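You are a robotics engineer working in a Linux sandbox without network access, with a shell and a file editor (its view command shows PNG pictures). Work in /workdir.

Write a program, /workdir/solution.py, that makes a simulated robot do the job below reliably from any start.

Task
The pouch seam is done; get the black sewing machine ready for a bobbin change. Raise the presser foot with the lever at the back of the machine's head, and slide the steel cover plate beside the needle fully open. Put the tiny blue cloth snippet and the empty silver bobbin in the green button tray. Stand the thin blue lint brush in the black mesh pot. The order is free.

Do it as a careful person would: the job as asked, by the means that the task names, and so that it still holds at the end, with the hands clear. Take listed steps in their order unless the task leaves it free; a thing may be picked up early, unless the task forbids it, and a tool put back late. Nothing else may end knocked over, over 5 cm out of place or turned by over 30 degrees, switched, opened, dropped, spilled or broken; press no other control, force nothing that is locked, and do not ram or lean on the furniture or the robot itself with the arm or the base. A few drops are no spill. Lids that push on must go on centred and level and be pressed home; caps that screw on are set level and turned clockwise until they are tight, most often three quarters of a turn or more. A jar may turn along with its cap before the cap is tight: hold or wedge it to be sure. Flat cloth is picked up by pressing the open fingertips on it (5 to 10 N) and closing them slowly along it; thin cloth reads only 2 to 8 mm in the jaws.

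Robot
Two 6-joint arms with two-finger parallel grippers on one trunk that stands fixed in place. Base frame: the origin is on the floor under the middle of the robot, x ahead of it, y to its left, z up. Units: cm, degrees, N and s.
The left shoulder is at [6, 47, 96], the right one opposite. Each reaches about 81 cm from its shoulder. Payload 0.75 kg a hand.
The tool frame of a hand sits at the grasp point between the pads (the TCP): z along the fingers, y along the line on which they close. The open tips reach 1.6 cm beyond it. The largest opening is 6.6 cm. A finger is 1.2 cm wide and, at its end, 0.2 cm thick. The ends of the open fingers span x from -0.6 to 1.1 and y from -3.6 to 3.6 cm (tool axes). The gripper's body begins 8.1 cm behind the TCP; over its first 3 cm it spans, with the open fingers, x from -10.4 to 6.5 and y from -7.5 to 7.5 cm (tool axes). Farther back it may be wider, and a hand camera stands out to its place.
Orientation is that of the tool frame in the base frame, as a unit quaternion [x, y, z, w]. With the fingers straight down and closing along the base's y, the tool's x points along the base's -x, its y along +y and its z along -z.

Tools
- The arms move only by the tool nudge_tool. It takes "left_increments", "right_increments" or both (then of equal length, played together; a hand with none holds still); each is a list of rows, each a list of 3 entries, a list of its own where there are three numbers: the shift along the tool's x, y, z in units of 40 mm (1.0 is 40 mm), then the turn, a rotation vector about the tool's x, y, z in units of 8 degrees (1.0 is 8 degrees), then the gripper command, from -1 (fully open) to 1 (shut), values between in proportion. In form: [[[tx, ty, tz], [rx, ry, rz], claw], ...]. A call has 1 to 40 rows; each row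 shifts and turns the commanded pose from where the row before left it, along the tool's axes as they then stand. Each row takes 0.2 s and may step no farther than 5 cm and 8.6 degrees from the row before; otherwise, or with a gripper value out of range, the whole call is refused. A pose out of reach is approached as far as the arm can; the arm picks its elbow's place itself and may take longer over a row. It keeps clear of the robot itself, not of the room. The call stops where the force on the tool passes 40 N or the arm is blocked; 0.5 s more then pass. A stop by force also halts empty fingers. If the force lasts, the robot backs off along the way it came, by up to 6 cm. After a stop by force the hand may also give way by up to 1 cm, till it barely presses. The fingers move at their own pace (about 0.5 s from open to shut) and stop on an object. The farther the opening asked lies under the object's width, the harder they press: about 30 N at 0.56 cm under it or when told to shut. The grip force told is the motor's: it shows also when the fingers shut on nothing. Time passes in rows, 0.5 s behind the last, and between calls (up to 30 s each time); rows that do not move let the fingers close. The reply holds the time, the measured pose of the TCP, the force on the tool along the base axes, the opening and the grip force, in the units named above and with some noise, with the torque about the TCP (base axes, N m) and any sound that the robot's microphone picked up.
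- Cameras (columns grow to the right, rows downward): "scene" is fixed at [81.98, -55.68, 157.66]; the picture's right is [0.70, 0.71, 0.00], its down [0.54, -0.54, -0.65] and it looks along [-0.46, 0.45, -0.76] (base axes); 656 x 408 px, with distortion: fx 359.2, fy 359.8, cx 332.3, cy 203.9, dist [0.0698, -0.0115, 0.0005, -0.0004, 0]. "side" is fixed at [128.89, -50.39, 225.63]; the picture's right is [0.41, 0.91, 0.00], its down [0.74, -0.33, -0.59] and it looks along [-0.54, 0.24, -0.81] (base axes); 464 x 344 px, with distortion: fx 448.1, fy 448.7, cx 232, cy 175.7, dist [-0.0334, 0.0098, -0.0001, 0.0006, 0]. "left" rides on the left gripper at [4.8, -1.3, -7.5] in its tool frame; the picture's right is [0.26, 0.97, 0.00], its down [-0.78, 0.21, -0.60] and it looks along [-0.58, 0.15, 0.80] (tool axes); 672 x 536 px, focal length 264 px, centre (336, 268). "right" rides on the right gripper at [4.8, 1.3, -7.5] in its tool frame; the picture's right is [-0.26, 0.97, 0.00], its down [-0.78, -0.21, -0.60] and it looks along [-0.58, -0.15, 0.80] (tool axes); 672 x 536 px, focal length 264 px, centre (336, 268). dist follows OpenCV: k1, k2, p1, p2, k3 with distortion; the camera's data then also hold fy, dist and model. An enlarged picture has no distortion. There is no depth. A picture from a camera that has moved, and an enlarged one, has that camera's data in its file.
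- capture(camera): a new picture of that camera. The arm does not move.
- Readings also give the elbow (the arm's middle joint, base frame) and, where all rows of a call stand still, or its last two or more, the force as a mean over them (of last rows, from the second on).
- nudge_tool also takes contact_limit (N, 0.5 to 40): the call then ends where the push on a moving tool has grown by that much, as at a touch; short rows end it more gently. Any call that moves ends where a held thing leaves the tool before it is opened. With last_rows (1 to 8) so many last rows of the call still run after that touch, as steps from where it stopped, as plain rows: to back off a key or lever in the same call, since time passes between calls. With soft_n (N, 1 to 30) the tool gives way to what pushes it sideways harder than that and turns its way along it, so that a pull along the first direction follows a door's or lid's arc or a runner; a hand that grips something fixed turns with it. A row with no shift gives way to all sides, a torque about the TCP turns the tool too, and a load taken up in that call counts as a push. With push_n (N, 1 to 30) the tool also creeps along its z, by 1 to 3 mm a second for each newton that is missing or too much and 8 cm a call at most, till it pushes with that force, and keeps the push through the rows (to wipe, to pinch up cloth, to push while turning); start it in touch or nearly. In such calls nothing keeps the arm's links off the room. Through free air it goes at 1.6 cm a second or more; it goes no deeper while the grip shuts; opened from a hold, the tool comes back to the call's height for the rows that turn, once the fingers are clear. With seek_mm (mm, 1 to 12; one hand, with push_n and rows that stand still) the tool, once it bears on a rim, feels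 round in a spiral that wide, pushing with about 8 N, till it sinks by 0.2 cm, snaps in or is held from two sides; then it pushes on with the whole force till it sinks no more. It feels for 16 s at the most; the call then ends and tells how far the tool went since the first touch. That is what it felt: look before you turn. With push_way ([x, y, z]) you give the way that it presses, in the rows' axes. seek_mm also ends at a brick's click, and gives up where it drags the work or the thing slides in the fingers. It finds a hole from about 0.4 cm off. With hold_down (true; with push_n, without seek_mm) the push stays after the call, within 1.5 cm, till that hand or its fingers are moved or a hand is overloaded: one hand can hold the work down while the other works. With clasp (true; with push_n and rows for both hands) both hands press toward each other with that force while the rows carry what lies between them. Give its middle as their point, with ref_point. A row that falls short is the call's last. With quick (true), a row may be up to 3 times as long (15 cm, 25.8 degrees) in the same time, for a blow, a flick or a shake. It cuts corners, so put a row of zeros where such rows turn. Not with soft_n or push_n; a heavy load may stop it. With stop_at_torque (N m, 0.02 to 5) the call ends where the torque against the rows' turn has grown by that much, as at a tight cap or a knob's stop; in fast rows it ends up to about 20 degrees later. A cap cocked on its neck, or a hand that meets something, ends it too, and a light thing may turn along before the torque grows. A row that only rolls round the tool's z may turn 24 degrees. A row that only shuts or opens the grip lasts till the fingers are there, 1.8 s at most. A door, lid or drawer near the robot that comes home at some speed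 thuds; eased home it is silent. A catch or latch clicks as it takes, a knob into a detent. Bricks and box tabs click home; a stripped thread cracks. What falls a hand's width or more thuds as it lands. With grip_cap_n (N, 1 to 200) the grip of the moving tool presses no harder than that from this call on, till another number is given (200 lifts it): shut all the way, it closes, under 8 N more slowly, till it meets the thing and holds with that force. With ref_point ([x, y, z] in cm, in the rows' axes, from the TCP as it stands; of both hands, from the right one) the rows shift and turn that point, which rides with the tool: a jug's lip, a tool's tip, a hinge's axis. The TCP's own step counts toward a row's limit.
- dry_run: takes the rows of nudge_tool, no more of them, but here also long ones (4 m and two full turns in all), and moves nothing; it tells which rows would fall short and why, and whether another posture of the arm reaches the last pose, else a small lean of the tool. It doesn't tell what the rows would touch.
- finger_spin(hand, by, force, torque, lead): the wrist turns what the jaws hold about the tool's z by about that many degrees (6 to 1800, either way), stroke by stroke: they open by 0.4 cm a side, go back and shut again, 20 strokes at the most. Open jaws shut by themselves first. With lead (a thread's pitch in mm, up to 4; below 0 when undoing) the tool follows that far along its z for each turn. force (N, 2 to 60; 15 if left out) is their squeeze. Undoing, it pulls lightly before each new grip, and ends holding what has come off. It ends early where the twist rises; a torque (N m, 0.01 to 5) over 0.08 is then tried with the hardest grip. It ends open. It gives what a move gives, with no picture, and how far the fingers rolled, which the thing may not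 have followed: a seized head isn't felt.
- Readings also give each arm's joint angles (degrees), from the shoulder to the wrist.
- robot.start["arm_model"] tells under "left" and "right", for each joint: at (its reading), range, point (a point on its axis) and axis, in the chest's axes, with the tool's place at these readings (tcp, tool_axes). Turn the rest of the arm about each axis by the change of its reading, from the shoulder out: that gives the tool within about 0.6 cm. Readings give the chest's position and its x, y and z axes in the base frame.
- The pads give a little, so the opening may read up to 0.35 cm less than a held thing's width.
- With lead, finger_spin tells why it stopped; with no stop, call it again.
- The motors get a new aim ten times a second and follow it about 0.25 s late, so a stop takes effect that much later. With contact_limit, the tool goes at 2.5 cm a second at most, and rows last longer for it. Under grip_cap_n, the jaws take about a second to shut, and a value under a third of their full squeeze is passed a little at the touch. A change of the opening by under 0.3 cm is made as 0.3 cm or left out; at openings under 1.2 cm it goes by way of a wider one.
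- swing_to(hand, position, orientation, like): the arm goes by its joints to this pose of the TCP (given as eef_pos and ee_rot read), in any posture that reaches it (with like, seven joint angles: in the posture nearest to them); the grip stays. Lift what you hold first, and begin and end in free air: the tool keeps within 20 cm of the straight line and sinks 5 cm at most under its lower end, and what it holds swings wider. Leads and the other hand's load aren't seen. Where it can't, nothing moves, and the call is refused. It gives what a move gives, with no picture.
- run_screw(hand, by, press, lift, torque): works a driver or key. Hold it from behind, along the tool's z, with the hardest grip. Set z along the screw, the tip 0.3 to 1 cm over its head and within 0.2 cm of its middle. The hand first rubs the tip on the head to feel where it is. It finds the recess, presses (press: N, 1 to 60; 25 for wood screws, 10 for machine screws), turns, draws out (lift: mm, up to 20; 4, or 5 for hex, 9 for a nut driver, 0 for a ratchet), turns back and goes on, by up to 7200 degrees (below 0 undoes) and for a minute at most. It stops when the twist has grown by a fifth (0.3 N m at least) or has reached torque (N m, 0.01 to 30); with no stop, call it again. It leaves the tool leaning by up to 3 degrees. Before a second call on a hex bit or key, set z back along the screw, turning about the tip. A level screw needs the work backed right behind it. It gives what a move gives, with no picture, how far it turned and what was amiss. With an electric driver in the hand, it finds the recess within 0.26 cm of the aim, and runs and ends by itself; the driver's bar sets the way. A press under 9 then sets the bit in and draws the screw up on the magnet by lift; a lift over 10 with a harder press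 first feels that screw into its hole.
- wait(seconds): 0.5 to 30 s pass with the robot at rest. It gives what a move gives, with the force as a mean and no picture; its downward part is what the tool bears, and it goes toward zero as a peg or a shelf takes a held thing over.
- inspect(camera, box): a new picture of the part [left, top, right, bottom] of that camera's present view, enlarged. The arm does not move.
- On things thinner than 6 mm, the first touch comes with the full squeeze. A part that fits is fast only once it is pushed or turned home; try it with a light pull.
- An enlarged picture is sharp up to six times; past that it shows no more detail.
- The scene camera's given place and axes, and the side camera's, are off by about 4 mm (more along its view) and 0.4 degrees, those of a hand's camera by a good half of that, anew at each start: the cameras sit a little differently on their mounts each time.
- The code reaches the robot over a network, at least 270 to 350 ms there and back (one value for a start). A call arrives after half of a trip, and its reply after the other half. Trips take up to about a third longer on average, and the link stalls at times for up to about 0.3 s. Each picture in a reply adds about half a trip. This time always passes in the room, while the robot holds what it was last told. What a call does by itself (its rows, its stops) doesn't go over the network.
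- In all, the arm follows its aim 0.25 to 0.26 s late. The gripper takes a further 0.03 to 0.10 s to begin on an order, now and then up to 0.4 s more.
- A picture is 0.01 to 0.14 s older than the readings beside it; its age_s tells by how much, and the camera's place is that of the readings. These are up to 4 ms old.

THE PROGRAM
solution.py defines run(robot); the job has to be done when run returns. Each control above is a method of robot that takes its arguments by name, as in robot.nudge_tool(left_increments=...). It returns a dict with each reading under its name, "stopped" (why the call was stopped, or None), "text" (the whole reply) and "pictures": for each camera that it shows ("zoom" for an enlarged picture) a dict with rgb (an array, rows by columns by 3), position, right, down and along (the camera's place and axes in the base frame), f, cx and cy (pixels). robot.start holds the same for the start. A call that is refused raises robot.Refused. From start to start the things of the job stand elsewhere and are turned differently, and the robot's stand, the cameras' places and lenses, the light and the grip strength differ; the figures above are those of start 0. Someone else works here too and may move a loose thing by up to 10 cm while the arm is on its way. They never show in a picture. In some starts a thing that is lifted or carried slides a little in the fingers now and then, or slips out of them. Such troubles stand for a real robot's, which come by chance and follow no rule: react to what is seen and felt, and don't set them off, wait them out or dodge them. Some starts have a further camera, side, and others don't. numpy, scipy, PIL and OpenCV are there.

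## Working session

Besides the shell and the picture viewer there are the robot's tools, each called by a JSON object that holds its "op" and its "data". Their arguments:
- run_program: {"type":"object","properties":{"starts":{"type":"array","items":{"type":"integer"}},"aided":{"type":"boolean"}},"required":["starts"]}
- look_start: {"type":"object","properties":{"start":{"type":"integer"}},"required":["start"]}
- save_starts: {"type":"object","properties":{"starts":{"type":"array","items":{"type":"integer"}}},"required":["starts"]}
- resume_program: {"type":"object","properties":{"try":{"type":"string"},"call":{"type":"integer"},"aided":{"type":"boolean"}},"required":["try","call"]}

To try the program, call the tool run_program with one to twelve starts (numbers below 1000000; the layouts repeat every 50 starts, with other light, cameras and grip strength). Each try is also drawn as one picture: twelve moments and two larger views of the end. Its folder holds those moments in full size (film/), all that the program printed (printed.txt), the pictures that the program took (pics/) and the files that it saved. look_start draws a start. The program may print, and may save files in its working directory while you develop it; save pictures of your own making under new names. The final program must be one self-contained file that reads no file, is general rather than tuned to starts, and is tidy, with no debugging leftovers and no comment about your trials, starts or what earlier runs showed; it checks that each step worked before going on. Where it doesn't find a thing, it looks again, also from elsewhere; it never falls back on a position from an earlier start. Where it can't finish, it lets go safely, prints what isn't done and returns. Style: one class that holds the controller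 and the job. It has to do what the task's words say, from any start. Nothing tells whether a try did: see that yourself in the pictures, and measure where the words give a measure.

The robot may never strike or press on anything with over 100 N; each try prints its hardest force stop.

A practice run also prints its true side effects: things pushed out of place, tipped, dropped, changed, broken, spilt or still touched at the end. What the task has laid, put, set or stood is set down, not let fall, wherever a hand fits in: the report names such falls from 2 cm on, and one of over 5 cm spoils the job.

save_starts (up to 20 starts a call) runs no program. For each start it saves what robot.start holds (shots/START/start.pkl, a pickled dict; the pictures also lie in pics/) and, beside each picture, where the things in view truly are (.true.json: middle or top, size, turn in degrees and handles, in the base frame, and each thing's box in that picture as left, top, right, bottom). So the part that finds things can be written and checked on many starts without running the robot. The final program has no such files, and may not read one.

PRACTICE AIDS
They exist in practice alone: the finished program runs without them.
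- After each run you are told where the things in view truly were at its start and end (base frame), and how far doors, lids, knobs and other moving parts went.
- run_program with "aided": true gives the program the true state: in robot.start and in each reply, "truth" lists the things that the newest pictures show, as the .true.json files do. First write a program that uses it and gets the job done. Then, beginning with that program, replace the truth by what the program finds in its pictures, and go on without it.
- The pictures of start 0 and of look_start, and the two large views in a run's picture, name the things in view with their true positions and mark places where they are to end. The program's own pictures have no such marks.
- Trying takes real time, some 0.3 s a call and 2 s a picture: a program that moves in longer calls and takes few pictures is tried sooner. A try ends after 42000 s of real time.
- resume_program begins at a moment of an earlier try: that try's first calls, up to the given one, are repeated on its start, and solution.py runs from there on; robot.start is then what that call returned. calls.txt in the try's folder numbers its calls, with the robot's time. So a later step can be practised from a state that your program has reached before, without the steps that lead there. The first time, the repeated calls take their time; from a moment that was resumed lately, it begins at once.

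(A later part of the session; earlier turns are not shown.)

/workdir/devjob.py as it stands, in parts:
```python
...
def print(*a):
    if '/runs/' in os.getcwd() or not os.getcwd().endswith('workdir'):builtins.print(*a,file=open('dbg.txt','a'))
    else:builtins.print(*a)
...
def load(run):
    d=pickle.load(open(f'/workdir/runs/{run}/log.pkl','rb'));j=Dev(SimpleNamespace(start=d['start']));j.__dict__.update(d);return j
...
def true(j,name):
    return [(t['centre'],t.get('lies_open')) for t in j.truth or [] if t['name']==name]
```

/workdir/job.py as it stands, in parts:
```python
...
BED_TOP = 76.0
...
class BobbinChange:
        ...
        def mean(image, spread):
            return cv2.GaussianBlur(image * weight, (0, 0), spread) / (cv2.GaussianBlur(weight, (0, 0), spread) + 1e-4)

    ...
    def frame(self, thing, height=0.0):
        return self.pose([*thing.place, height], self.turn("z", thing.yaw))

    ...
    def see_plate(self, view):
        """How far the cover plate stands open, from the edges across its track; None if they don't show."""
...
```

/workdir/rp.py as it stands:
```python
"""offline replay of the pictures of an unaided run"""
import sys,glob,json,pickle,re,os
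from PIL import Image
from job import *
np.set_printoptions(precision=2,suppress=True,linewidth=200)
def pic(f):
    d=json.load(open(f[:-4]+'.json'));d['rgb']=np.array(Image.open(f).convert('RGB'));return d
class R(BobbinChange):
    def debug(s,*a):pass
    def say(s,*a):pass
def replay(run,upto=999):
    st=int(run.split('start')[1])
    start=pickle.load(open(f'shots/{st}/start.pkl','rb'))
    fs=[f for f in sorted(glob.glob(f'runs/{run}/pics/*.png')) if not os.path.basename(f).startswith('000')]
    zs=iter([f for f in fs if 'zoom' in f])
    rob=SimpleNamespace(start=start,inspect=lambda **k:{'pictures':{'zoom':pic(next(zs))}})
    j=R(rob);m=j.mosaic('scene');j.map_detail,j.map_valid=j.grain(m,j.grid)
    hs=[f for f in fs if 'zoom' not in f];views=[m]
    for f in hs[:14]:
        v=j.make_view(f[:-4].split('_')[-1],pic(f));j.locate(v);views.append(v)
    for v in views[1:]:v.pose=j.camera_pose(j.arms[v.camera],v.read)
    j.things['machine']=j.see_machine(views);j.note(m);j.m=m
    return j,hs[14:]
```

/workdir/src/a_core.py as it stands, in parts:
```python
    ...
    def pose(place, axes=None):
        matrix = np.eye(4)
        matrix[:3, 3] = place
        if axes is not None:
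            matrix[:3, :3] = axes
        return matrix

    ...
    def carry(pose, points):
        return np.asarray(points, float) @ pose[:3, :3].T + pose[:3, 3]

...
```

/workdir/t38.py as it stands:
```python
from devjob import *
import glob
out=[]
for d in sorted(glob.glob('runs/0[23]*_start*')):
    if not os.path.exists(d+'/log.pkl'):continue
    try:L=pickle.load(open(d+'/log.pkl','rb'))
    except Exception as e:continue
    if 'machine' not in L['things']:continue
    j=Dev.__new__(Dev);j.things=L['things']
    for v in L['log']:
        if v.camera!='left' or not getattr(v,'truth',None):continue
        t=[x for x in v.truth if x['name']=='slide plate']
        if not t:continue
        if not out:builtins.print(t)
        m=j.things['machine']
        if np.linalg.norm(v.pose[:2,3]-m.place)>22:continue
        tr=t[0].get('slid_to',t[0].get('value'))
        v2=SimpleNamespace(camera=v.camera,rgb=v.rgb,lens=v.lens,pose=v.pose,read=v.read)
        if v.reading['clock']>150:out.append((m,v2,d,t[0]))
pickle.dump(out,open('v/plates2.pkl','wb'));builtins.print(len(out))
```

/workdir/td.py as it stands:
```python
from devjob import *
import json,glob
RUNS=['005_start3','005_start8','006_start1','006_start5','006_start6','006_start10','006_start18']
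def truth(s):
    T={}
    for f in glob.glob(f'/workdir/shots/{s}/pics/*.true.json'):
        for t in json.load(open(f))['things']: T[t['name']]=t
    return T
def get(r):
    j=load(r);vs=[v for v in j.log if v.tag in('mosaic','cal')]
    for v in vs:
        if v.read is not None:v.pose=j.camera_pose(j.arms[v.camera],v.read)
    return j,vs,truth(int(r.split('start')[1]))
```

```bash
cd /workdir; cut -c1-220 runs/035_start73/dbg.txt
```

```text
{'machine': (array([39.9, 15.2]), 0), 'tray': (array([42.55, -4.42]), 0), 'pot': (array([ 55.6, -33.3]), 0), 'brush': (array([ 34.54, -14.51]), 285), 'wound bobbin': (array([ 28., -25.]), 0), 'bobbin': (array([ 52.8, -22
lever 9.17 18.07
lever 20.27 18.67
lever 29.52 18.87
lever 41.02 17.81
lever 50.52 17.59
lever 62.58 17.87
lever 66.56 18.68
lever 70.05 23.53
lever 73.65 25.48
lever 78.51 28.54
lever 81.29 31.61
eased t 153.8 p [31.01 20.11 89.4 ] F [-1.2, 3.9, -2.0] w 1.19 24.7 q [ 72.   7. 135. -76.  52. 136.] 
let go t 155.0 p [30.92 19.84 89.45] F [-0.8, 4.2, -3.3] w 2.97 0.0 q [ 73.   7. 135. -76.  51. 137.] 
eased t 162.5 p [31.02 20.11 89.09] F [2.4, 6.4, 2.1] w 1.19 25.2 q [ 73.   8. 135. -77.  52. 136.] 
let go t 163.7 p [30.82 19.71 89.19] F [-2.4, 5.4, 1.0] w 2.97 0.0 q [ 73.   8. 135. -77.  51. 136.] 
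== foot True 165.3
stroke left 2.26 6.2 12
press [40.28 13.02 77.52] t 185.1 p [40.55 12.4  77.07] F [-9.3, 12.7, 16.1] w 0.0 19.8 q [ 57.  51.  72. -31.  75. -61.] 
drag [40.25  7.19 77.61] t 193.3 p [40.39  7.21 77.25] F [2.4, 5.1, 15.2] w 0.0 19.6 q [ 58.  50.  71. -26.  65. -65.] 
off t 194.7 p [39.63  6.81 77.27] F [-9.1, 17.4, 7.2] w 0.0 19.7 q [ 59.  50.  69. -25.  67. -66.] 
plate 2.24 4.9
stroke left 0.31 1.3 18
press [39.96 11.63 77.53] t 220.4 p [40.55 11.28 77.15] F [-6.8, 8.9, 19.9] w 0.0 19.8 q [ 55.  48.  74. -24.  68.  11.] 
drag [39.96 10.33 77.53] t 224.3 p [40.02 10.55 77.14] F [-6.4, 17.9, 21.8] w 0.0 18.9 q [ 56.  49.  72. -22.  71.  10.] 
off t 225.8 p [38.83  9.67 77.37] F [-9.4, 15.1, 1.9] w 0.0 19.9 q [ 57.  49.  71. -21.  72.  10.] 
plate 2.25 4.9
stroke left 0.31 1.3 24
press [39.96 11.63 77.53] t 248.8 p [40.62 11.16 77.15] F [-11.1, 14.0, 25.8] w 0.0 19.6 q [ 55.  48.  74. -24.  68.  11.] 
drag [39.96 10.33 77.53] t 254.2 p [39.89 10.22 77.16] F [4.5, 4.7, 30.6] w 0.0 19.8 q [ 56.  50.  71. -22.  71.  10.] 
off t 255.5 p [38.72  9.45 77.22] F [-8.1, 16.5, 9.5] w 0.0 19.1 q [ 57.  50.  70. -20.  72.   9.] 
plate 2.28 4.9
stroke left 0.31 1.3 28
press [39.96 11.63 77.53] t 277.8 p [40.41 11.27 77.14] F [-10.8, 12.6, 30.8] w 0.0 19.2 q [ 55.  47.  75. -24.  67.  11.] 
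  STOP stopped in row 3 (left hand): the force on the tool passed its limit at 40 N (the readings are from after the stop); the commanded pose is now the mea
drag [39.96 10.33 77.53] t 284.4 p [40.21 10.48 77.21] F [11.5, -14.7, 4.9] w 0.0 0.0 q [ 55.  49.  72. -23.  70.  10.] 
off t 285.8 p [40.07  9.87 77.64] F [-6.7, 10.1, -3.3] w 0.0 0.1 q [ 56.  49.  71. -22.  71.  10.] 
plate 2.27 4.95
stroke left 0.31 1.25 28
press [39.96 11.58 77.53] t 309.0 p [40.79 10.96 77.15] F [-11.7, 13.6, 27.9] w 0.0 19.3 q [ 55.  48.  75. -24.  67.  11.] 
  STOP stopped in row 4 (left hand): the force on the tool passed its limit at 42 N (the readings are from after the stop); the commanded pose is now the mea
drag [39.96 10.33 77.53] t 318.2 p [40.77 10.08 77.13] F [6.1, 5.7, 28.6] w 0.0 0.0 q [ 55.  50.  71. -24.  69.  10.] 
off t 319.6 p [40.09  9.55 77.18] F [-3.7, 16.2, 21.4] w 0.0 0.0 q [ 56.  50.  70. -22.  71.  10.] 
plate 2.28 4.9
stroke left 0.31 1.3 28
press [39.96 11.63 77.53] t 343.7 p [40.41 11.34 77.11] F [-10.6, 11.4, 30.0] w 0.0 17.8 q [ 55.  47.  76. -24.  67.  10.] 
drag [39.96 10.33 77.53] t 348.9 p [40.09 10.2  77.16] F [-5.0, 20.3, 33.8] w 0.0 17.1 q [ 56.  49.  71. -22.  70.  10.] 
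off t 350.3 p [39.05  9.48 77.23] F [-6.7, 15.9, 12.9] w 0.0 17.6 q [ 57.  50.  70. -21.  73.   9.] 
plate 2.27 4.9
== plate False 357.7
grip snippet [-0.09  0.   -1.  ] 6.48 -0.09 [37.24 -3.04]
BLOCKED [37.44 -2.88 77.52] t 400.6 p [37.67 -2.6  79.73] F [-10.4, -14.3, 25.5] w 2.15 0.0 q [56. 47. 67. -6. 63. 50.] 
grip snippet [ 0.26  0.   -0.97] 5.46 0.09 [37.18 -3.04]
BLOCKED [37.19 -2.84 77.49] t 449.8 p [36.56 -3.66 77.28] F [1.5, 1.3, 8.7] w 2.21 0.1 q [  60.   46.   75.  -17.   55. -119.] 
grip snippet [-0.34  0.   -0.94] 6.59 0.08 [37.12 -3.39]
at [37.18 -3.26 77.65] t 499.2 p [37.18 -3.18 77.65] F [0.9, 1.9, 7.6] w 2.24 0.1 q [ 60.  42.  84. -22.  41.  50.] 
press miss [ 0.19  0.06 -0.  ] t 501.0 p [37.25 -3.08 77.49] F [-6.7, -8.8, 12.4] w 2.15 0.1 q [ 60.  42.  84. -22.  40.  51.] 
shut t 509.6 p [37.47 -3.11 77.49] F [0.6, -0.9, 11.0] w 0.0 5.6 q [ 60.  42.  84. -23.  40.  51.] 
excess [-0.03 -0.11  0.11 -0.07  0.21  0.39]
eased t 510.8 p [37.47 -3.11 77.48] F [-0.2, -2.9, 10.8] w 0.0 4.9 q [ 60.  42.  84. -23.  40.  51.] 
grip snippet [ 0.34  0.   -0.94] 6.06 0.01 [37.38 -3.56]
  STOP stopped in row 3 (right hand): the force on the tool passed its limit at 40 N (the readings are from after the stop); the commanded pose is now the me
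BLOCKED [37.29 -3.09 77.48] t 554.4 p [37.56 -2.78 79.48] F [0.3, -1.0, 0.7] w 2.21 0.0 q [ 62.  47.  70. -25.  62. -92.] 
grip snippet [ 0.09  0.   -1.  ] 6.34 -0.07 [37.37 -3.58]
MOVED 11.8 t 592.6 p [36.99 -3.75 89.24] F [-12.7, -19.5, -2.3] w 2.18 0.1 q [  56.   40.   62.   -7.   79. -108.] 
grip snippet [-0.09  0.   -1.  ] 6.51 -0.09 [37.36 -3.59]
MOVED 11.8 t 610.0 p [37.36 -3.86 89.46] F [-13.2, -19.5, -2.7] w 2.21 0.0 q [56. 40. 61. -6. 79. 71.] 
grip snippet [-0.  0. -1.] 6.45 -0.1 [37.36 -3.6 ]
at [37.54 -3.53 77.45] t 637.1 p [37.52 -3.64 77.36] F [-13.5, -16.5, 3.8] w 2.18 0.2 q [54. 51. 65. -1. 66. 69.] 
press miss [ 0.18 -0.06  0.  ] t 638.9 p [37.58 -3.61 77.34] F [-10.9, -13.3, 13.0] w 2.18 0.1 q [54. 51. 65. -2. 66. 69.] 
shut t 643.1 p [37.78 -3.46 77.36] F [-2.3, -0.3, 10.8] w 0.2 8.5 q [54. 51. 65. -2. 65. 68.] 
lifted t 645.1 p [37.44 -3.66 79.69] F [1.0, 1.6, -10.0] w 0.2 9.0 q [54. 48. 65. -1. 68. 68.] 
spot tray 1.2 1.72 [43.8 -3.3]
over True False t 650.3 p [43.89 -3.2  82.87] F [-14.8, -15.8, 2.0] w 0.2 8.9 q [49. 48. 60. -2. 63. -5.] 
down t 656.0 p [43.66 -3.4  78.43] F [16.8, 18.7, -7.6] w 0.2 8.8 q [50. 51. 62. -1. 58. -5.] 
excess [ 0.02 -0.55 -0.06  0.05 -0.22  0.04]
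eased t 659.1 p [43.47 -3.55 78.51] F [5.1, 6.2, -5.6] w 0.2 8.7 q [50. 51. 62. -1. 59. -5.] 
== snippet False 666.7
grip bobbin [-0.34  0.   -0.94] 0.27 2.24 [ 52.8 -22.1]
at [ 52.65 -22.06  77.8 ] t 691.1 p [ 52.56 -22.03  77.88] F [1.7, 1.0, 6.1] w 3.37 0.1 q [ 34.  42.  84. -24.  44.  59.] 
shut t 692.3 p [ 52.55 -22.03  77.8 ] F [0.5, -0.6, 6.0] w 1.82 25.0 q [ 34.  42.  84. -24.  43.  59.] 
lifted t 694.3 p [ 52.37 -22.2   80.49] F [-1.0, -0.1, -9.0] w 1.82 25.4 q [ 34.  39.  84. -22.  47.  57.] 
spot tray 2.23 1.21 [44.21 -3.58]
over True False t 700.0 p [44.37 -1.32 82.98] F [-3.8, -4.4, 5.3] w 1.82 25.0 q [ 48.  46.  65.   8.  52. -33.] 
down t 703.9 p [44.37 -1.36 78.75] F [2.8, 2.8, 5.7] w 1.82 25.0 q [ 48.  50.  67.  10.  47. -34.] 
excess [ 0.   -0.36  0.54 -0.19 -0.    0.06]
eased t 707.0 p [44.34 -1.45 78.46] F [-12.6, -13.4, 4.7] w 1.82 25.4 q [ 48.  50.  67.  10.  46. -34.] 
== bobbin True 712.0
grip brush [-0.34 -0.   -0.94] 0.73 3.38 [ 34.67 -14.8 ]
at [ 35.99 -19.15  77.72] t 746.2 p [ 36.1  -19.17  77.71] F [3.4, 1.7, 6.6] w 3.0 0.0 q [  34.   28.  112.   30.   39. -102.] 
shut t 747.4 p [ 36.09 -19.17  77.67] F [-2.5, -2.3, 6.5] w 1.19 24.9 q [  34.   28.  112.   30.   39. -102.] 
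  STOP stopped in row 6 (right hand): the held thing left the tool; the commanded pose is now the measured one
lifted t 749.7 p [ 35.85 -19.22  80.48] F [0.9, -0.4, 1.1] w 0.0 19.6 q [ 34.  24. 111.  28.  43. -98.] 
excess [0. 0. 0. 0. 0. 0.]
eased t 751.0 p [ 35.85 -19.21  80.48] F [0.9, -0.1, 0.5] w 0.0 20.0 q [ 34.  24. 111.  28.  43. -98.] 
grip brush [ 0.34  0.   -0.94] 0.76 3.35 [ 34.47 -14.93]
at [ 35.79 -19.87  77.55] t 784.5 p [ 35.7  -19.83  77.52] F [-5.7, -2.6, 5.9] w 3.0 0.1 q [ 33.  28. 113.  31.  39.  77.] 
shut t 785.7 p [ 35.83 -19.88  77.53] F [-3.1, -2.6, 6.3] w 1.19 24.6 q [ 33.  28. 113.  32.  39.  76.] 
lifted t 787.6 p [ 35.93 -19.74  80.49] F [0.6, -0.7, -10.4] w 1.19 25.4 q [ 33.  24. 112.  28.  43.  81.] 
spot pot 0.24 2.04 [ 56.5 -33.9]
over True False t 795.1 p [ 55.93 -32.57 100.91] F [0.8, 2.5, 4.0] w 1.19 24.9 q [ 37.  36.  70. -70.  92. 104.] 
down t 800.9 p [ 55.82 -32.86  88.88] F [-14.7, -12.0, 3.8] w 1.19 26.0 q [ 37.  47.  75. -71.  86. 119.] 
excess [ 0.31 -0.05 -0.31  0.55 -0.01 -0.23]
eased t 803.9 p [ 55.86 -32.83  88.91] F [-3.3, -0.8, 2.8] w 1.19 25.0 q [ 37.  48.  75. -71.  87. 119.] 
in pot [np.float64(1.0), np.float64(1.0)] 1.0
== brush True 822.5
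stroke left 1.78 6.2 12
press [40.38 12.99 77.52] t 849.9 p [40.41 12.98 76.65] F [-10.3, 10.7, 18.4] w 0.0 19.1 q [ 56.  54.  67. -27.  81. -55.] 
  STOP stopped in row 12 (left hand): the arm was blocked (hand on something outside); the commanded pose is now the measured one
  STOP stopped in row 17 (left hand): the arm was blocked (hand on something outside); the commanded pose is now the measured one
  STOP stopped in row 6 (left hand): the force on the tool passed its limit at 51 N (the readings are from after the stop); the commanded pose is now the mea
  STOP stopped in row 5 (left hand): the force on the tool passed its limit at 45 N (the readings are from after the stop); the commanded pose is now the mea
  STOP stopped in row 6 (left hand): the force on the tool passed its limit at 46 N (the readings are from after the stop); the commanded pose is now the mea
drag [40.28  7.35 77.63] t 864.7 p [40.56 12.97 76.84] F [5.3, -9.6, 3.2] w 0.0 0.1 q [ 54.  49.  74. -23.  72. -53.] 
off t 866.1 p [40.51 12.42 77.51] F [0.3, 3.6, -8.3] w 0.0 0.1 q [ 54.  49.  72. -23.  73. -54.] 
plate 2.28 4.95
stroke left 0.31 1.25 18
press [39.96 11.58 77.53] t 894.2 p [40.09 11.63 77.15] F [-7.9, 8.7, 22.5] w 0.0 17.5 q [ 55.  48.  76. -24.  69.  11.] 
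drag [39.96 10.33 77.53] t 899.4 p [39.94 10.18 77.2 ] F [12.3, -11.2, 12.4] w 0.0 17.6 q [ 56.  49.  72. -22.  70.  10.] 
off t 900.8 p [38.97  9.25 77.45] F [-10.3, 17.3, 3.5] w 0.0 18.0 q [ 57.  49.  71. -20.  71.  10.] 
plate 2.28 4.95
stroke left 0.31 1.25 24
press [39.96 11.58 77.53] t 922.2 p [40.48 11.28 77.14] F [-9.9, 12.8, 26.6] w 0.0 19.6 q [ 55.  48.  75. -24.  67.  11.] 
drag [39.96 10.33 77.53] t 927.4 p [40.03 10.23 77.16] F [-4.9, 18.9, 28.7] w 0.0 19.5 q [ 56.  50.  71. -22.  71.  10.] 
off t 928.8 p [38.72  9.38 77.23] F [-7.7, 14.4, 6.3] w 0.0 19.7 q [ 57.  50.  70. -20.  72.   9.] 
plate 2.27 4.95
stroke left 0.31 1.25 28
press [39.96 11.58 77.53] t 951.9 p [40.67 11.19 77.14] F [-11.1, 14.3, 28.5] w 0.0 20.4 q [ 55.  48.  74. -24.  68.  11.] 
  STOP stopped in row 4 (left hand): the force on the tool passed its limit at 40 N (the readings are from after the stop); the commanded pose is now the mea
drag [39.96 10.33 77.53] t 959.9 p [40.49 10.06 77.17] F [7.8, -5.7, 21.2] w 0.0 0.1 q [ 56.  49.  72. -23.  70.  10.] 
off t 961.2 p [39.79  9.47 77.24] F [-6.7, 15.3, 11.2] w 0.0 0.1 q [ 56.  50.  71. -22.  70.  10.] 
plate 2.27 4.95
stroke left 0.31 1.25 28
press [39.96 11.58 77.53] t 982.6 p [40.89 11.   77.15] F [-12.6, 14.0, 27.5] w 0.0 19.6 q [ 55.  48.  74. -24.  68.  10.] 
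  STOP stopped in row 2 (left hand): the force on the tool passed its limit at 40 N (the readings are from after the stop); the commanded pose is now the mea
drag [39.96 10.33 77.53] t 991.7 p [40.72 10.09 77.14] F [13.1, -5.4, 27.7] w 0.0 0.0 q [ 55.  49.  72. -24.  69.  10.] 
off t 993.1 p [39.8  9.5 77.2] F [-4.8, 16.8, 20.9] w 0.0 0.1 q [ 56.  50.  70. -22.  71.  10.] 
plate 2.28 4.95
stroke left 0.31 1.25 28
press [39.96 11.58 77.53] t 1014.3 p [40.65 11.15 77.15] F [-11.4, 14.0, 30.0] w 0.0 19.7 q [ 55.  48.  75. -24.  67.  11.] 
  STOP stopped in row 3 (left hand): the force on the tool passed its limit at 40 N (the readings are from after the stop); the commanded pose is now the mea
drag [39.96 10.33 77.53] t 1023.6 p [40.54  9.94 77.16] F [18.7, -15.5, 26.0] w 0.0 0.1 q [ 56.  49.  72. -23.  69.  10.] 
off t 1025.0 p [39.8   9.59 77.18] F [-5.0, 15.5, 19.5] w 0.0 0.0 q [ 56.  50.  71. -22.  71.  10.] 
plate 2.26 4.95
== plate False 1033.3
== snippet True 1054.1
stroke left 1.78 6.2 12
press [40.38 12.99 77.52] t 1091.8 p [40.52 13.25 76.48] F [-13.7, 17.6, 18.2] w 0.0 18.4 q [ 56.  54.  67. -28.  82. -55.] 
  STOP stopped in row 13 (left hand): the arm was blocked (hand on something outside); the commanded pose is now the measured one
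  STOP stopped in row 19 (left hand): the arm was blocked (hand on something outside); the commanded pose is now the measured one
  STOP stopped in row 6 (left hand): the force on the tool passed its limit at 50 N (the readings are from after the stop); the commanded pose is now the mea
  STOP stopped in row 8 (left hand): the force on the tool passed its limit at 51 N (the readings are from after the stop); the commanded pose is now the mea
  STOP stopped in row 7 (left hand): the force on the tool passed its limit at 51 N (the readings are from after the stop); the commanded pose is now the mea
drag [40.28  7.35 77.63] t 1108.7 p [41.26 13.21 76.64] F [-1.7, -1.2, 4.5] w 0.0 0.0 q [ 53.  49.  74. -24.  71. -52.] 
off t 1110.1 p [41.32 12.85 77.26] F [-0.4, 1.4, -8.5] w 0.0 0.0 q [ 53.  49.  73. -24.  72. -53.] 
plate 2.27 4.95
stroke left 0.31 1.25 18
press [39.96 11.58 77.53] t 1137.5 p [40.37 11.04 77.15] F [-10.0, 12.2, 21.2] w 0.0 19.2 q [ 55.  48.  75. -23.  68.  10.] 
drag [39.96 10.33 77.53] t 1142.6 p [39.99 10.47 77.17] F [-5.1, 15.5, 24.5] w 0.0 20.0 q [ 56.  49.  72. -22.  71.  10.] 
off t 1144.0 p [38.69  9.56 77.28] F [-9.9, 14.9, 3.1] w 0.0 19.9 q [ 57.  49.  71. -20.  72.   9.] 
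plate 2.28 4.95
stroke left 0.31 1.25 24
press [39.96 11.58 77.53] t 1166.5 p [40.71 11.28 77.16] F [-10.6, 13.1, 25.5] w 0.0 18.5 q [ 55.  48.  74. -24.  68.  11.] 
drag [39.96 10.33 77.53] t 1170.8 p [40.1  10.47 77.16] F [-5.0, 19.6, 28.9] w 0.0 18.1 q [ 55.  49.  72. -22.  70.  10.] 
off t 1172.2 p [38.81  9.68 77.25] F [-7.5, 16.2, 7.1] w 0.0 18.6 q [ 56.  49.  71. -20.  72.   9.] 
plate 2.28 4.95
stroke left 0.31 1.25 28
press [39.96 11.58 77.53] t 1195.5 p [40.9  11.03 77.15] F [-12.1, 14.6, 29.2] w 0.0 19.1 q [ 55.  48.  74. -25.  67.  11.] 
  STOP stopped in row 4 (left hand): the force on the tool passed its limit at 40 N (the readings are from after the stop); the commanded pose is now the mea
drag [39.96 10.33 77.53] t 1204.5 p [40.72 10.13 77.15] F [5.6, 4.1, 25.6] w 0.0 0.2 q [ 55.  49.  72. -24.  69.  10.] 
off t 1205.8 p [40.11  9.54 77.22] F [-5.0, 14.1, 16.5] w 0.0 0.1 q [ 56.  50.  70. -22.  71.  10.] 
plate 2.27 4.95
stroke left 0.31 1.25 28
press [39.96 11.58 77.53] t 1227.8 p [40.51 11.19 77.16] F [-12.1, 14.4, 29.1] w 0.0 18.6 q [ 55.  48.  75. -24.  68.  10.] 
drag [39.96 10.33 77.53] t 1233.2 p [40.11 10.29 77.15] F [14.9, -8.9, 25.6] w 0.0 18.8 q [ 56.  49.  72. -22.  70.  10.] 
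off t 1234.5 p [39.21  9.47 77.2 ] F [-5.1, 15.0, 17.5] w 0.0 19.0 q [ 56.  50.  71. -21.  71.  10.] 
plate 2.27 5.0
== plate True 1242.8
```

```bash
cd /workdir; cut -c1-220 runs/035_start23/dbg.txt; cat t23.py; cat tl.py
```

```text
{'machine': (array([40.1, 15. ]), 0), 'tray': (array([42.95, -4.7 ]), 0), 'pot': (array([ 56.8, -33.8]), 0), 'brush': (array([ 35.1 , -15.08]), 285), 'snippet': (array([37.48, -3.4 ]), 92), 'wound bobbin': (array([ 28.5,
lever 10.03 21.37
lever 22.52 21.1
lever 34.33 22.11
lever 46.05 22.64
lever 56.25 19.91
lever 67.74 18.26
lever 72.08 17.17
lever 75.8 11.64
lever 78.85 12.94
lever 83.02 15.61
lever 83.14 23.34
eased t 162.0 p [31.16 19.67 89.53] F [-3.0, -1.7, -4.4] w 1.18 29.3 q [ 72.   6. 136. -76.  51. 135.] 
let go t 163.4 p [31.23 19.59 89.64] F [-0.5, -2.5, -5.0] w 2.98 0.1 q [ 72.   6. 136. -77.  51. 136.] 
eased t 171.5 p [31.1 19.7 89.2] F [1.1, 0.3, -0.8] w 1.18 29.2 q [ 72.   7. 136. -77.  51. 137.] 
let go t 172.8 p [30.9  19.47 89.23] F [0.0, -2.0, -3.7] w 2.98 0.1 q [ 73.   7. 136. -77.  51. 137.] 
== foot True 174.3
stroke left 1.86 6.2 12
press [40.58 12.79 77.52] t 193.9 p [40.85 12.46 77.13] F [-11.6, 10.2, 16.2] w 0.0 22.3 q [ 56.  54.  67. -27.  81. -56.] 
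drag [40.27  6.97 77.57] t 202.7 p [40.47  7.15 77.22] F [-2.1, 16.5, 20.4] w 0.0 23.0 q [ 60.  51.  71. -31.  67. -47.] 
off t 204.1 p [39.13  6.23 77.31] F [-8.3, 17.1, 2.2] w 0.0 23.2 q [ 61.  51.  69. -28.  68. -48.] 
plate 2.44 5.05
== plate True 213.7
grip snippet [-0.  0. -1.] 6.33 -0.06 [37.56 -3.39]
BLOCKED [37.05 -3.32 77.45] t 260.2 p [37.31 -3.07 79.79] F [1.8, -2.1, 32.9] w 2.26 0.7 q [  55.   49.   64.   -2.   68. -135.] 
grip snippet [ 0.42  0.   -0.91] 6.97 -0.09 [37.55 -3.38]
  STOP stopped in row 3 (right hand): the force on the tool passed its limit at 40 N (the readings are from after the stop); the commanded pose is now the me
BLOCKED [36.98 -3.13 77.46] t 318.4 p [37.31 -2.73 79.57] F [-3.8, -6.3, 1.8] w 2.23 0.0 q [  63.   42.   82.  -32.   46. -107.] 
grip snippet [-0.34  0.   -0.94] 5.65 0.06 [37.48 -3.4 ]
  STOP stopped in row 3 (right hand): the force on the tool passed its limit at 40 N (the readings are from after the stop); the commanded pose is now the me
BLOCKED [37.62 -3.34 77.65] t 376.9 p [37.89 -2.97 79.67] F [0.6, 4.5, 2.6] w 2.24 0.8 q [ 61.  43.  78. -24.  50.  67.] 
grip snippet [ 0.09  0.   -1.  ] 6.61 -0.05 [37.49 -3.4 ]
at [37.77 -3.33 77.48] t 430.1 p [37.75 -3.5  77.38] F [-9.8, -12.1, -0.6] w 2.17 0.0 q [53. 54. 58.  3. 73. 44.] 
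press miss [ 0.11  0.   -0.  ] t 432.0 p [37.97 -3.27 77.34] F [-7.5, -10.9, 12.0] w 2.18 0.4 q [53. 54. 58.  3. 72. 44.] 
shut t 441.8 p [38.13 -3.2  77.34] F [0.3, 0.9, 11.1] w 0.19 8.5 q [53. 55. 57.  3. 72. 44.] 
lifted t 445.6 p [37.68 -3.41 80.4 ] F [0.9, -0.6, -8.4] w 0.2 7.6 q [53. 52. 57.  2. 77. 44.] 
spot tray 1.16 1.72 [43.54 -3.39]
over True False t 450.0 p [43.66 -3.35 83.  ] F [18.3, 21.8, -4.1] w 0.19 7.5 q [50. 47. 61. -1. 63. -4.] 
down t 454.2 p [43.73 -3.38 78.72] F [-0.5, -2.2, 4.9] w 0.19 7.5 q [50. 51. 62. -2. 58. -5.] 
excess [ 0.06 -0.12  0.2   0.28  0.02  0.26]
eased t 457.5 p [43.73 -3.39 78.57] F [3.8, 4.6, 4.1] w 0.19 8.1 q [50. 51. 62. -2. 58. -5.] 
== snippet True 466.7
grip bobbin [-0.34  0.   -0.94] 0.26 2.31 [ 53.4 -22.5]
at [ 53.25 -22.46  77.8 ] t 491.6 p [ 53.21 -22.52  77.7 ] F [-9.5, -8.3, 3.6] w 3.4 0.1 q [ 34.  42.  84. -23.  44.  58.] 
shut t 492.9 p [ 53.13 -22.45  77.72] F [-10.1, -8.8, 3.4] w 1.85 28.9 q [ 34.  42.  84. -23.  44.  58.] 
lifted t 494.9 p [ 53.18 -22.43  80.69] F [3.8, 1.1, -9.3] w 1.85 28.8 q [ 34.  39.  83. -22.  48.  56.] 
spot tray 2.38 1.12 [44.3 -3.5]
over True False t 500.5 p [44.29 -1.38 82.77] F [-5.1, -5.3, 3.9] w 1.85 29.5 q [ 48.  46.  65.   8.  52. -32.] 
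down t 504.2 p [44.3  -1.56 78.86] F [0.8, 0.7, 5.1] w 1.84 29.0 q [ 48.  50.  67.   9.  47. -33.] 
excess [ 0.15  0.14 -0.15 -0.19 -0.05 -0.14]
eased t 507.7 p [44.28 -1.6  78.72] F [-1.4, 0.4, 4.6] w 1.84 29.0 q [ 48.  50.  67.   9.  47. -33.] 
== bobbin True 512.6
grip brush [-0.34  0.   -0.94] 0.73 3.38 [ 35.07 -15.16]
at [ 36.37 -19.57  77.72] t 545.6 p [ 36.39 -19.62  77.76] F [3.0, 1.4, 6.0] w 3.0 0.0 q [  34.   28.  111.   30.   40. -101.] 
shut t 546.8 p [ 36.44 -19.56  77.68] F [2.8, 0.0, 9.3] w 1.19 29.0 q [  34.   28.  112.   30.   39. -102.] 
lifted t 548.8 p [ 36.37 -19.56  80.63] F [-1.1, 0.2, -10.8] w 1.19 28.9 q [ 34.  24. 111.  27.  44. -98.] 
spot pot 0.17 1.98 [ 56.3 -33.9]
over True False t 556.3 p [ 55.56 -32.51 100.58] F [0.5, 2.8, 5.9] w 1.19 28.6 q [ 38.  36.  71. -70.  92. -75.] 
down t 563.8 p [ 55.57 -32.61  88.4 ] F [14.8, 12.0, -8.5] w 1.19 28.9 q [ 38.  48.  76. -70.  87. -61.] 
excess [ 0.37 -0.9   0.46  0.17 -0.16  0.17]
eased t 566.9 p [ 55.63 -32.56  88.5 ] F [0.9, 1.0, -3.4] w 1.19 29.0 q [ 38.  48.  76. -71.  87. -61.] 
in pot [np.float64(1.0), np.float64(1.0)] 1.0
== brush True 586.2
from td import *
j=load(sys.argv[1]);t0,t1=map(float,sys.argv[2:4])
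for m in j.moves:
    if t0<=m[4]['clock']<=t1:
        arm=j.arms[m[0]]
        j.reading=m[3];a=j.where(arm);qa=j.joints(arm,j.read_pose(arm));j.reading=m[4];b=j.where(arm);qb=j.joints(arm,j.read_pose(arm))
        cmd=a[:3,:3]@np.sum([r[0] for r in m[1]],axis=0)*4
        print(m[4]['clock'],len(m[1]),'push' if 'push_n' in m[2] else '    ','cmd',cmd,'->',b[:3,3],'dq',qb-qa,'F',m[4][m[0]+'_force'])
print(j.right.lag)
"""truth timeline: tl.py run name"""
from td import *
j=load(sys.argv[1]);last=None
for i,v in enumerate(j.log):
    for t in getattr(v,'truth',0) or []:
        if sys.argv[2] in t['name'] and t['name'] in('cloth snippet','empty bobbin','lint brush','pen pot','button tray'):
            k=(t['centre'],t.get('lies_open'),t.get('tilt'))
            if k!=last:print(i,v.camera,v.reading['clock'],*k,v.held,'w',v.reading['right_gripper_width'])
            last=k
```

```bash
cd /workdir; sed -i "s/        if not out:builtins.print(t)//" t38.py; python t38.py; cat > t39.py <<'P'
from rp import *
out=pickle.load(open('v/plates2.pkl','rb'))
fin={'20':5.08,'21':5.19,'22':5.2,'23':5.2,'24':5.11,'25':5.2}
last={}
for m,v,f in pickle.load(open('v/plates.pkl','rb')):last[f[14:16]]=(m,v,f[:17],{'now':fin[f[14:16]]})
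out+=list(last.values())
j=R.__new__(R);rows=[];seen=set()
for (m,view,f,t) in out:
    if (f,t['now']) in seen:continue
    seen.add((f,t['now']))
    cell=.05;j.things={'machine':m};old=j.see_plate(view)
    across, along = np.linspace(-2.7,2.7,19), np.arange(4.0, -9.5, -cell)
    track = j.carry(j.frame(m), [[x, y, BED_TOP] for x in across for y in along])
    raw=j.colours(view, track).reshape(len(across), len(along), 3)
    colours = cv2.GaussianBlur(raw, (7, 1), 1.2)
    steps = np.quantile(np.linalg.norm(np.gradient(colours, axis=1), axis=2), 0.35, axis=0)
    edge = steps / (steps + 0.06);length=127
    sc,seam,gap=max((edge[[seam, seam + gap, seam + gap + length]].sum() - 2 * edge[seam + gap:][8:length - 8].max(), seam,gap) for seam in range(9, 24) for gap in range(110))
    lin=np.exp(colours).mean(axis=2)
    g=np.median(np.gradient(lin,axis=1),axis=0)
    def cen(c,sg):
        w=np.maximum(sg*g[c-5:c+6],0)**2;return c-5+(w*np.arange(11)).sum()/w.sum()
    e=np.array([cen(seam,-1),cen(seam+gap,1),cen(seam+gap+length,-1)])*cell
    # hole in plate
    ac=np.linspace(-.6,.6,25);tr=j.carry(j.frame(m), [[x, y, BED_TOP] for x in ac for y in along])
    h=cv2.GaussianBlur(j.colours(view,tr).reshape(25,len(along),3).mean(2),(0,0),2)
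    a=seam+gap+95;hh=h[:,a:a+26];w=np.maximum(np.median(hh)-hh-.3*(np.median(hh)-hh.min()),0);hole=(a+(w.sum(0)*np.arange(26)).sum()/w.sum())*cell
    T=t['now']
    r=[T,old-T if old is not None else np.nan,e[1]-e[0]-T,e[2]-e[0]-T,e[2]-e[1],hole-e[0]-T,e[0],view.pose[2,3]]
    rows.append(r);print(f[5:],np.array(r))
rows=np.array(rows);rows=rows[rows[:,0]>3];print(np.nanmean(rows,0),np.nanstd(rows,0))
P
python t39.py
```

```text
64
020_start11 [ 5.17 -0.17  0.04  6.24  6.2   5.36  0.95 95.08]
020_start12 [ 5.19 -0.09  0.07  6.32  6.25  5.42  0.88 94.59]
020_start13 [ 5.14 -0.09 -0.03  6.11  6.14  5.23  0.95 94.52]
020_start14 [ 3.37 -0.02  0.12  6.42  6.3   5.52  0.86 97.32]
020_start14 [ 5.12  0.03  0.12  6.41  6.28  5.51  0.89 96.92]
020_start15 [ 5.17 -0.12  0.03  6.27  6.24  5.38  0.92 94.9 ]
020_start16 [ 5.2  -0.1   0.06  6.26  6.2   5.37  0.92 96.91]
020_start17 [ 5.09 -0.09  0.08  6.33  6.25  5.43  0.78 95.  ]
020_start19 [ 5.16 -0.26 -0.08  6.13  6.21  5.24  1.01 94.84]
020_start19 [ 5.2  -0.2  -0.07  6.14  6.21  5.24  0.99 94.89]
020_start7 [ 5.17 -0.02  0.07  6.37  6.3   5.47  0.87 96.99]
026_start110 [ 5.2   0.05  0.09  6.47  6.38  5.56  0.63 96.71]
026_start118 [ 5.03  0.07  0.11  6.49  6.38  5.56  0.6  95.14]
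026_start50 [ 5.2   0.05  0.1   6.44  6.34  5.5   0.9  94.75]
026_start51 [ 5.17 -0.17 -0.03  6.2   6.22  5.29  0.92 94.82]
026_start53 [ 5.2  -0.1   0.04  6.37  6.33  5.45  0.78 96.82]
026_start56 [ 5.15 -0.15 -0.01  6.2   6.21  5.3   0.89 94.67]
026_start58 [ 5.16  0.14  0.15  6.56  6.41  5.6   0.65 94.82]
026_start62 [ 5.19 -0.04  0.07  6.41  6.34  5.5   0.6  94.81]
026_start64 [ 3.37 -0.02  0.02  6.4   6.38  5.48  0.81 96.99]
026_start64 [ 5.13 -0.03  0.05  6.41  6.36  5.49  0.83 97.17]
026_start66 [ 5.19 -0.09  0.01  6.32  6.3   5.4   0.94 97.  ]
031_start101 [ 5.2  -0.05  0.05  6.33  6.27  5.42  0.89 97.22]
031_start115 [ 5.06 -0.16 -0.01  6.19  6.2   5.29  0.96 94.79]
031_start115 [ 5.2  -0.2  -0.02  6.18  6.21  5.29  0.96 94.93]
031_start116 [ 5.2   0.05  0.16  6.42  6.26  5.53  0.81 97.2 ]
031_start203 [ 5.2  -0.15  0.01  6.23  6.22  5.33  0.82 96.89]
031_start206 [ 4.82 -0.02  0.06  6.39  6.33  5.46  0.76 94.87]
031_start206 [ 5.2  -0.05  0.05  6.38  6.33  5.46  0.76 94.89]
031_start208 [ 5.15 -0.15 -0.03  6.26  6.29  5.3   0.87 94.96]
031_start218 [ 5.16 -0.16 -0.03  6.22  6.25  5.31  0.94 94.54]
031_start219 [ 5.2  -0.05  0.03  6.34  6.32  5.43  0.88 95.11]
031_start261 [ 5.2   0.    0.08  6.36  6.29  5.46  0.86 94.66]
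031_start266 [ 5.2  -0.1   0.05  6.29  6.24  5.4   0.88 97.04]
031_start268 [ 4.67 -0.02  0.05  6.33  6.29  5.41  0.7  94.78]
031_start268 [ 5.2  -0.05  0.03  6.32  6.28  5.4   0.69 94.72]
031_start56 [ 4.99 -0.19 -0.02  6.19  6.21  5.29  0.9  94.99]
031_start56 [ 5.2  -0.2  -0.03  6.18  6.2   5.28  0.92 94.81]
032_start103 [ 5.2   0.15  0.18  6.52  6.34  5.61  0.61 96.83]
032_start114 [ 3.37  0.08  0.11  6.4   6.3   5.51  0.79 96.66]
032_start114 [ 5.2   0.1   0.14  6.45  6.31  5.55  0.75 96.76]
032_start203 [ 5.2  -0.15  0.01  6.22  6.22  5.33  0.81 96.78]
032_start218 [ 5.18 -0.13 -0.02  6.24  6.26  5.33  0.92 94.64]
032_start53 [ 5.2  -0.05  0.05  6.38  6.33  5.46  0.76 97.12]
032_start64 [ 3.35  0.    0.04  6.41  6.37  5.49  0.79 96.94]
032_start64 [ 5.2  -0.05  0.04  6.39  6.35  5.48  0.82 96.62]
035_start23 [ 5.2  -0.15  0.03  6.2   6.16  5.32  0.92 94.69]
035_start73 [ 5.2  -0.3  -0.13  6.05  6.17  5.14  0.99 95.23]
033_start20/ [ 5.08 -0.08  0.03  6.38  6.36  5.46  0.83 95.04]
033_start21/ [ 5.19 -0.19 -0.03  6.18  6.2   5.26  0.87 95.28]
033_start22/ [ 5.2   0.05  0.13  6.43  6.3   5.53  0.78 97.05]
033_start23/ [ 5.2  -0.1   0.05  6.22  6.17  5.34  0.9  94.61]
033_start24/ [ 5.11 -0.11 -0.    6.26  6.26  5.35  0.93 96.98]
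033_start25/ [ 5.2  -0.1   0.02  6.26  6.24  5.36  0.69 95.06]
[ 5.02 -0.07  0.04  6.31  6.27  5.41  0.84 95.71] [0.48 0.1  0.06 0.11 0.07 0.11 0.1  1.05]
```

```bash
cd /workdir; cat > t40.py <<'P'
import json,glob,numpy as np,os
def gap(p,tr,yaw):
    c,s=np.cos(np.radians(yaw)),np.sin(np.radians(yaw));d=np.array(p)[...,:2]-tr[:2];l=np.stack([d@[c,s],d@[-s,c]],-1)
    b=np.abs(l)-4.0;return (np.linalg.norm(np.maximum(b,0),axis=-1)+np.minimum(b.max(-1),0)-1).min()
for st in range(26):
    T={}
    for f in glob.glob(f'shots/{st}/pics/*.true.json'):
        d=json.load(open(f))
        for t in (d if isinstance(d,list) else d.get('things',d)):T[t['name']]=t
    if st==0:print(T['button tray'],T['lint brush'])
    try:
        tr=np.array(T['button tray']['centre']);yaw=T['button tray']['yaw'] if 'yaw' in T['button tray'] else T['button tray']['turn']
        pl=np.array(T['slide plate']['centre']);sn=pl+[-2.8,-18.5,0]
        br=T['lint brush'];by=np.radians(br.get('yaw',br.get('turn')));bp=np.array(br['centre'])[:2]+np.linspace(-7.5,7.5,16)[:,None]*[np.cos(by),np.sin(by)]
        print(st,'rel',(tr-pl)[:2].round(1),'snip',gap([sn+[0,d,0] for d in(-1.2,0,1.2)],tr,yaw).round(1),'bob',gap([T['empty bobbin']['centre']],tr,yaw).round(1),'brush',gap(bp,tr,yaw).round(1),'pot',(gap([T['pen pot']['centre']],tr,yaw)-4).round(1),
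          'plate',gap([pl+[x,-8.4,0] for x in range(-3,4)],tr,yaw).round(1),'bed',gap([pl+[x,-3.3,0] for x in range(-9,10)],tr,yaw).round(1))
    except KeyError as e:print(st,e)
P
python t40.py
```

```text
{'name': 'button tray', 'centre': [61.1, -13.5, 77.1], 'size': [10.0, 10.0, 2.6], 'yaw': 4.0, 'tilt': 0, 'foot_top_z': [75.8, 78.4], 'box': [68, 295, 124, 305]} {'name': 'lint brush', 'centre': [41.2, -23.8, 76.2], 'size': [15.0, 1.3, 0.8], 'yaw': -110.0, 'tilt': 0, 'foot_top_z': [75.8, 76.6], 'box': [0, 121, 52, 155]}
0 rel [ 16.1 -24.1] snip 13.6 bob 6.3 brush 12.5 pot 14.3 plate 13.9 bed 16.3
1 rel [ 13.8 -17.2] snip 10.0 bob 9.6 brush 12.8 pot 24.6 plate 8.9 bed 8.3
2 rel [ 13.7 -24.9] snip 11.7 bob 5.4 brush 14.4 pot 13.0 plate 13.1 bed 16.5
3 rel [  4.3 -19.8] snip 2.1 bob 15.9 brush 7.9 pot 15.1 plate 6.3 bed 11.4
4 rel [ 16.2 -17.8] snip 13.9 bob 12.7 brush 1.8 pot 20.3 plate 9.6 bed 10.1
5 rel [ 15.2 -32.8] snip 16.5 bob 7.7 brush 15.4 pot 3.3 plate 20.6 bed 23.7
6 rel [ 13.9 -16.1] snip 10.4 bob 13.1 brush 2.8 pot 20.7 plate 7.4 bed 8.4
7 rel [ 11.2 -13.6] snip 9.4 bob 17.2 brush 3.8 pot 24.7 plate 3.1 bed 5.5
8 rel [ 14.7 -19.5] snip 12.3 bob 5.7 brush 10.1 pot 16.6 plate 9.6 bed 10.9
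9 rel [ 15.  -21.6] snip 12.2 bob 4.0 brush 16.7 pot 11.4 plate 11.4 bed 14.0
10 rel [  9.4 -13.8] snip 7.3 bob 5.3 brush 13.6 pot 24.1 plate 2.9 bed 4.3
11 rel [ 11.3 -13.2] snip 9.6 bob 7.2 brush 16.7 pot 25.9 plate 3.0 bed 5.1
12 rel [ 12.9 -14.3] snip 9.4 bob 6.1 brush 15.9 pot 20.0 plate 6.5 bed 5.0
13 rel [ 16.  -13.7] snip 13.0 bob 11.5 brush 27.1 pot 20.7 plate 8.9 bed 5.9
14 rel [  4.8 -14.6] snip 1.4 bob 18.3 brush 11.4 pot 18.5 plate 0.1 bed 5.1
15 rel [ 16.8 -16.7] snip 14.6 bob 6.5 brush 24.9 pot 17.9 plate 9.6 bed 9.3
16 rel [ 10.  -13.3] snip 8.0 bob 21.2 brush 4.5 pot 25.5 plate 2.0 bed 5.0
17 rel [  7.  -15.2] snip 4.5 bob 15.4 brush 11.5 pot 20.5 plate 1.5 bed 6.6
18 rel [ 16.4 -23.5] snip 14.4 bob 4.1 brush 12.3 pot 9.4 plate 13.8 bed 14.9
19 rel [ 11.7 -14.6] snip 8.6 bob 17.7 brush 13.0 pot 23.4 plate 5.1 bed 5.7
20 rel [  5.1 -14.4] snip 3.2 bob 9.3 brush 11.5 pot 21.5 plate 1.2 bed 5.6
21 rel [ 14.2 -18.3] snip 10.9 bob 6.0 brush 16.8 pot 19.0 plate 9.0 bed 9.3
22 rel [ 13.7 -13. ] snip 12.0 bob 8.0 brush 15.1 pot 24.5 plate 5.1 bed 5.5
23 rel [  2.8 -19.8] snip 0.6 bob 14.2 brush 4.5 pot 22.0 plate 6.4 bed 11.5
24 rel [  8.8 -12.7] snip 6.0 bob 9.7 brush 9.3 pot 13.7 plate 1.6 bed 3.6
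25 rel [ 14.5 -17.7] snip 11.7 bob 16.8 brush 9.7 pot 21.6 plate 8.2 bed 10.3
```

```bash
cd /workdir; cat t27.py; cat t31.py; python t27.py 035_start73 570 640; python tl.py 035_start73 tray;  python tl.py 035_start73 snip
```

```text
"""replay detections: t27 run t0 t1"""
from td import *
j=load(sys.argv[1]);t0,t1=map(float,sys.argv[2:4])
j.things={'machine':j.things['machine']};j.pot_filled=False;tb=j.tray_before;j.tray_before={}
for i,v in enumerate(j.log):
    t=v.reading['clock']
    if (v.tag!='mosaic' and t<110) or t>t1:continue
    j.held=v.held and SimpleNamespace(name=v.held)
    old={k:x.place for k,x in j.things.items()}
    seen=j.note(v)
    if t>=t0:print(i,v.camera,t,sorted(seen),{k:(old.get(k),x.place,round(float(getattr(x,'score',0)),2)) for k,x in j.things.items() if k not in old or np.linalg.norm(x.place-old[k])>0.5},[k for k in old if k not in j.things])
"""t31 run i... : show logged views"""
from td import *
from PIL import Image
j=load(sys.argv[1]);ims=[]
g=j.make_grid(WORK_AREA[0],[WORK_AREA[1,0],j.things['machine'].place[1]+9],0.1)
for i in map(int,sys.argv[2:]):
    v=j.log[i];im=cv2.resize(v.rgb,(int(v.rgb.shape[1]*536/v.rgb.shape[0]),536));cv2.putText(im,str(i),(5,25),0,.8,(255,255,0),2)
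    ims.append(np.pad(im,((0,0),(0,max(0,672-im.shape[1])),(0,0)))[:,(max(0,im.shape[1]-672))//2:][:,:672])
    rim=j.outline_fit(j.edges(v,g,TOP+POT_HEIGHT),g,j.circle(POT_RADIUS),j.circle(POT_RADIUS-.3));foot=j.outline_fit(j.edges(v,g,TOP+.3),g,j.circle(POT_RADIUS))
    print(i,v.camera,v.reading['clock'],v.pose[:3,3],[t['centre'] for t in v.truth or [] if t['name']=='pen pot'],[(p,round(float(s),2)) for p,s in j.peaks((rim+foot)/2,g,.15,4)[:2]],[(p,round(float(s),2)) for p,s in j.peaks(rim,g,.15,4)[:1]])
while len(ims)%3 and len(ims)>3:ims.append(ims[0]*0)
Image.fromarray(np.vstack([np.hstack(ims[k:k+3]) for k in range(0,len(ims),3)])).save('v/a.png')
49 right 581.1 ['tray'] {} []
50 right 585.0 ['snippet', 'tray'] {} []
51 scene 592.6 ['brush', 'tray', 'wound bobbin'] {} []
52 right 592.6 ['brush', 'snippet', 'tray'] {'brush': (array([ 34.73, -14.76]), array([ 33.88, -11.05]), 0.2)} []
53 right 599.5 ['tray'] {} []
54 right 603.4 ['snippet', 'tray'] {} []
55 scene 610.0 ['brush', 'tray', 'wound bobbin'] {'brush': (array([ 33.88, -11.05]), array([ 34.57, -14.55]), 0.81)} []
56 right 610.0 ['brush', 'snippet', 'tray', 'wound bobbin'] {} []
57 right 616.1 ['tray'] {} []
58 right 620.3 ['snippet', 'tray'] {} []
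59 scene 626.0 ['brush', 'tray', 'wound bobbin'] {} []
60 right 626.0 ['brush', 'snippet', 'tray', 'wound bobbin'] {} []
61 scene 631.2 ['brush', 'tray', 'wound bobbin'] {} []
62 right 631.2 ['brush', 'snippet', 'tray'] {} []
63 right 638.9 ['snippet', 'tray'] {} []
0 scene 10.5 [42.8, -4.2, 77.1] None 0 None w 6.6
27 scene 412.8 [43.1, -3.9, 77.1] None 0 None w 2.21
34 scene 465.7 [43.5, -3.6, 77.1] None 0 None w 2.18
41 right 501.0 [43.6, -3.6, 77.1] None 0 None w 2.15
48 scene 568.1 [44.0, -3.3, 77.1] None 0 None w 2.24
63 right 638.9 [44.4, -3.4, 77.1] None 0 None w 2.18
64 scene 650.3 [44.4, -3.3, 77.1] None 0 snippet w 0.2
0 scene 10.5 [37.2, -2.9, 76.0] 1.0 None None w 6.6
34 scene 465.7 [37.2, -3.2, 76.0] 1.0 None None w 2.18
41 right 501.0 [37.2, -3.1, 75.9] 1.0 None None w 2.15
42 right 527.8 [37.4, -3.4, 76.0] 1.0 None None w 6.6
63 right 638.9 [37.5, -3.6, 75.9] 1.0 None None w 2.18
64 scene 650.3 [44.0, -3.1, 81.4] 0.63 None snippet w 0.2
66 scene 656.0 [43.7, -3.3, 77.0] 0.63 None snippet w 0.2
67 right 656.0 [43.7, -3.3, 77.1] 0.63 None snippet w 0.2
68 right 670.3 [43.9, -3.2, 76.7] 0.81 None None w 6.57
```

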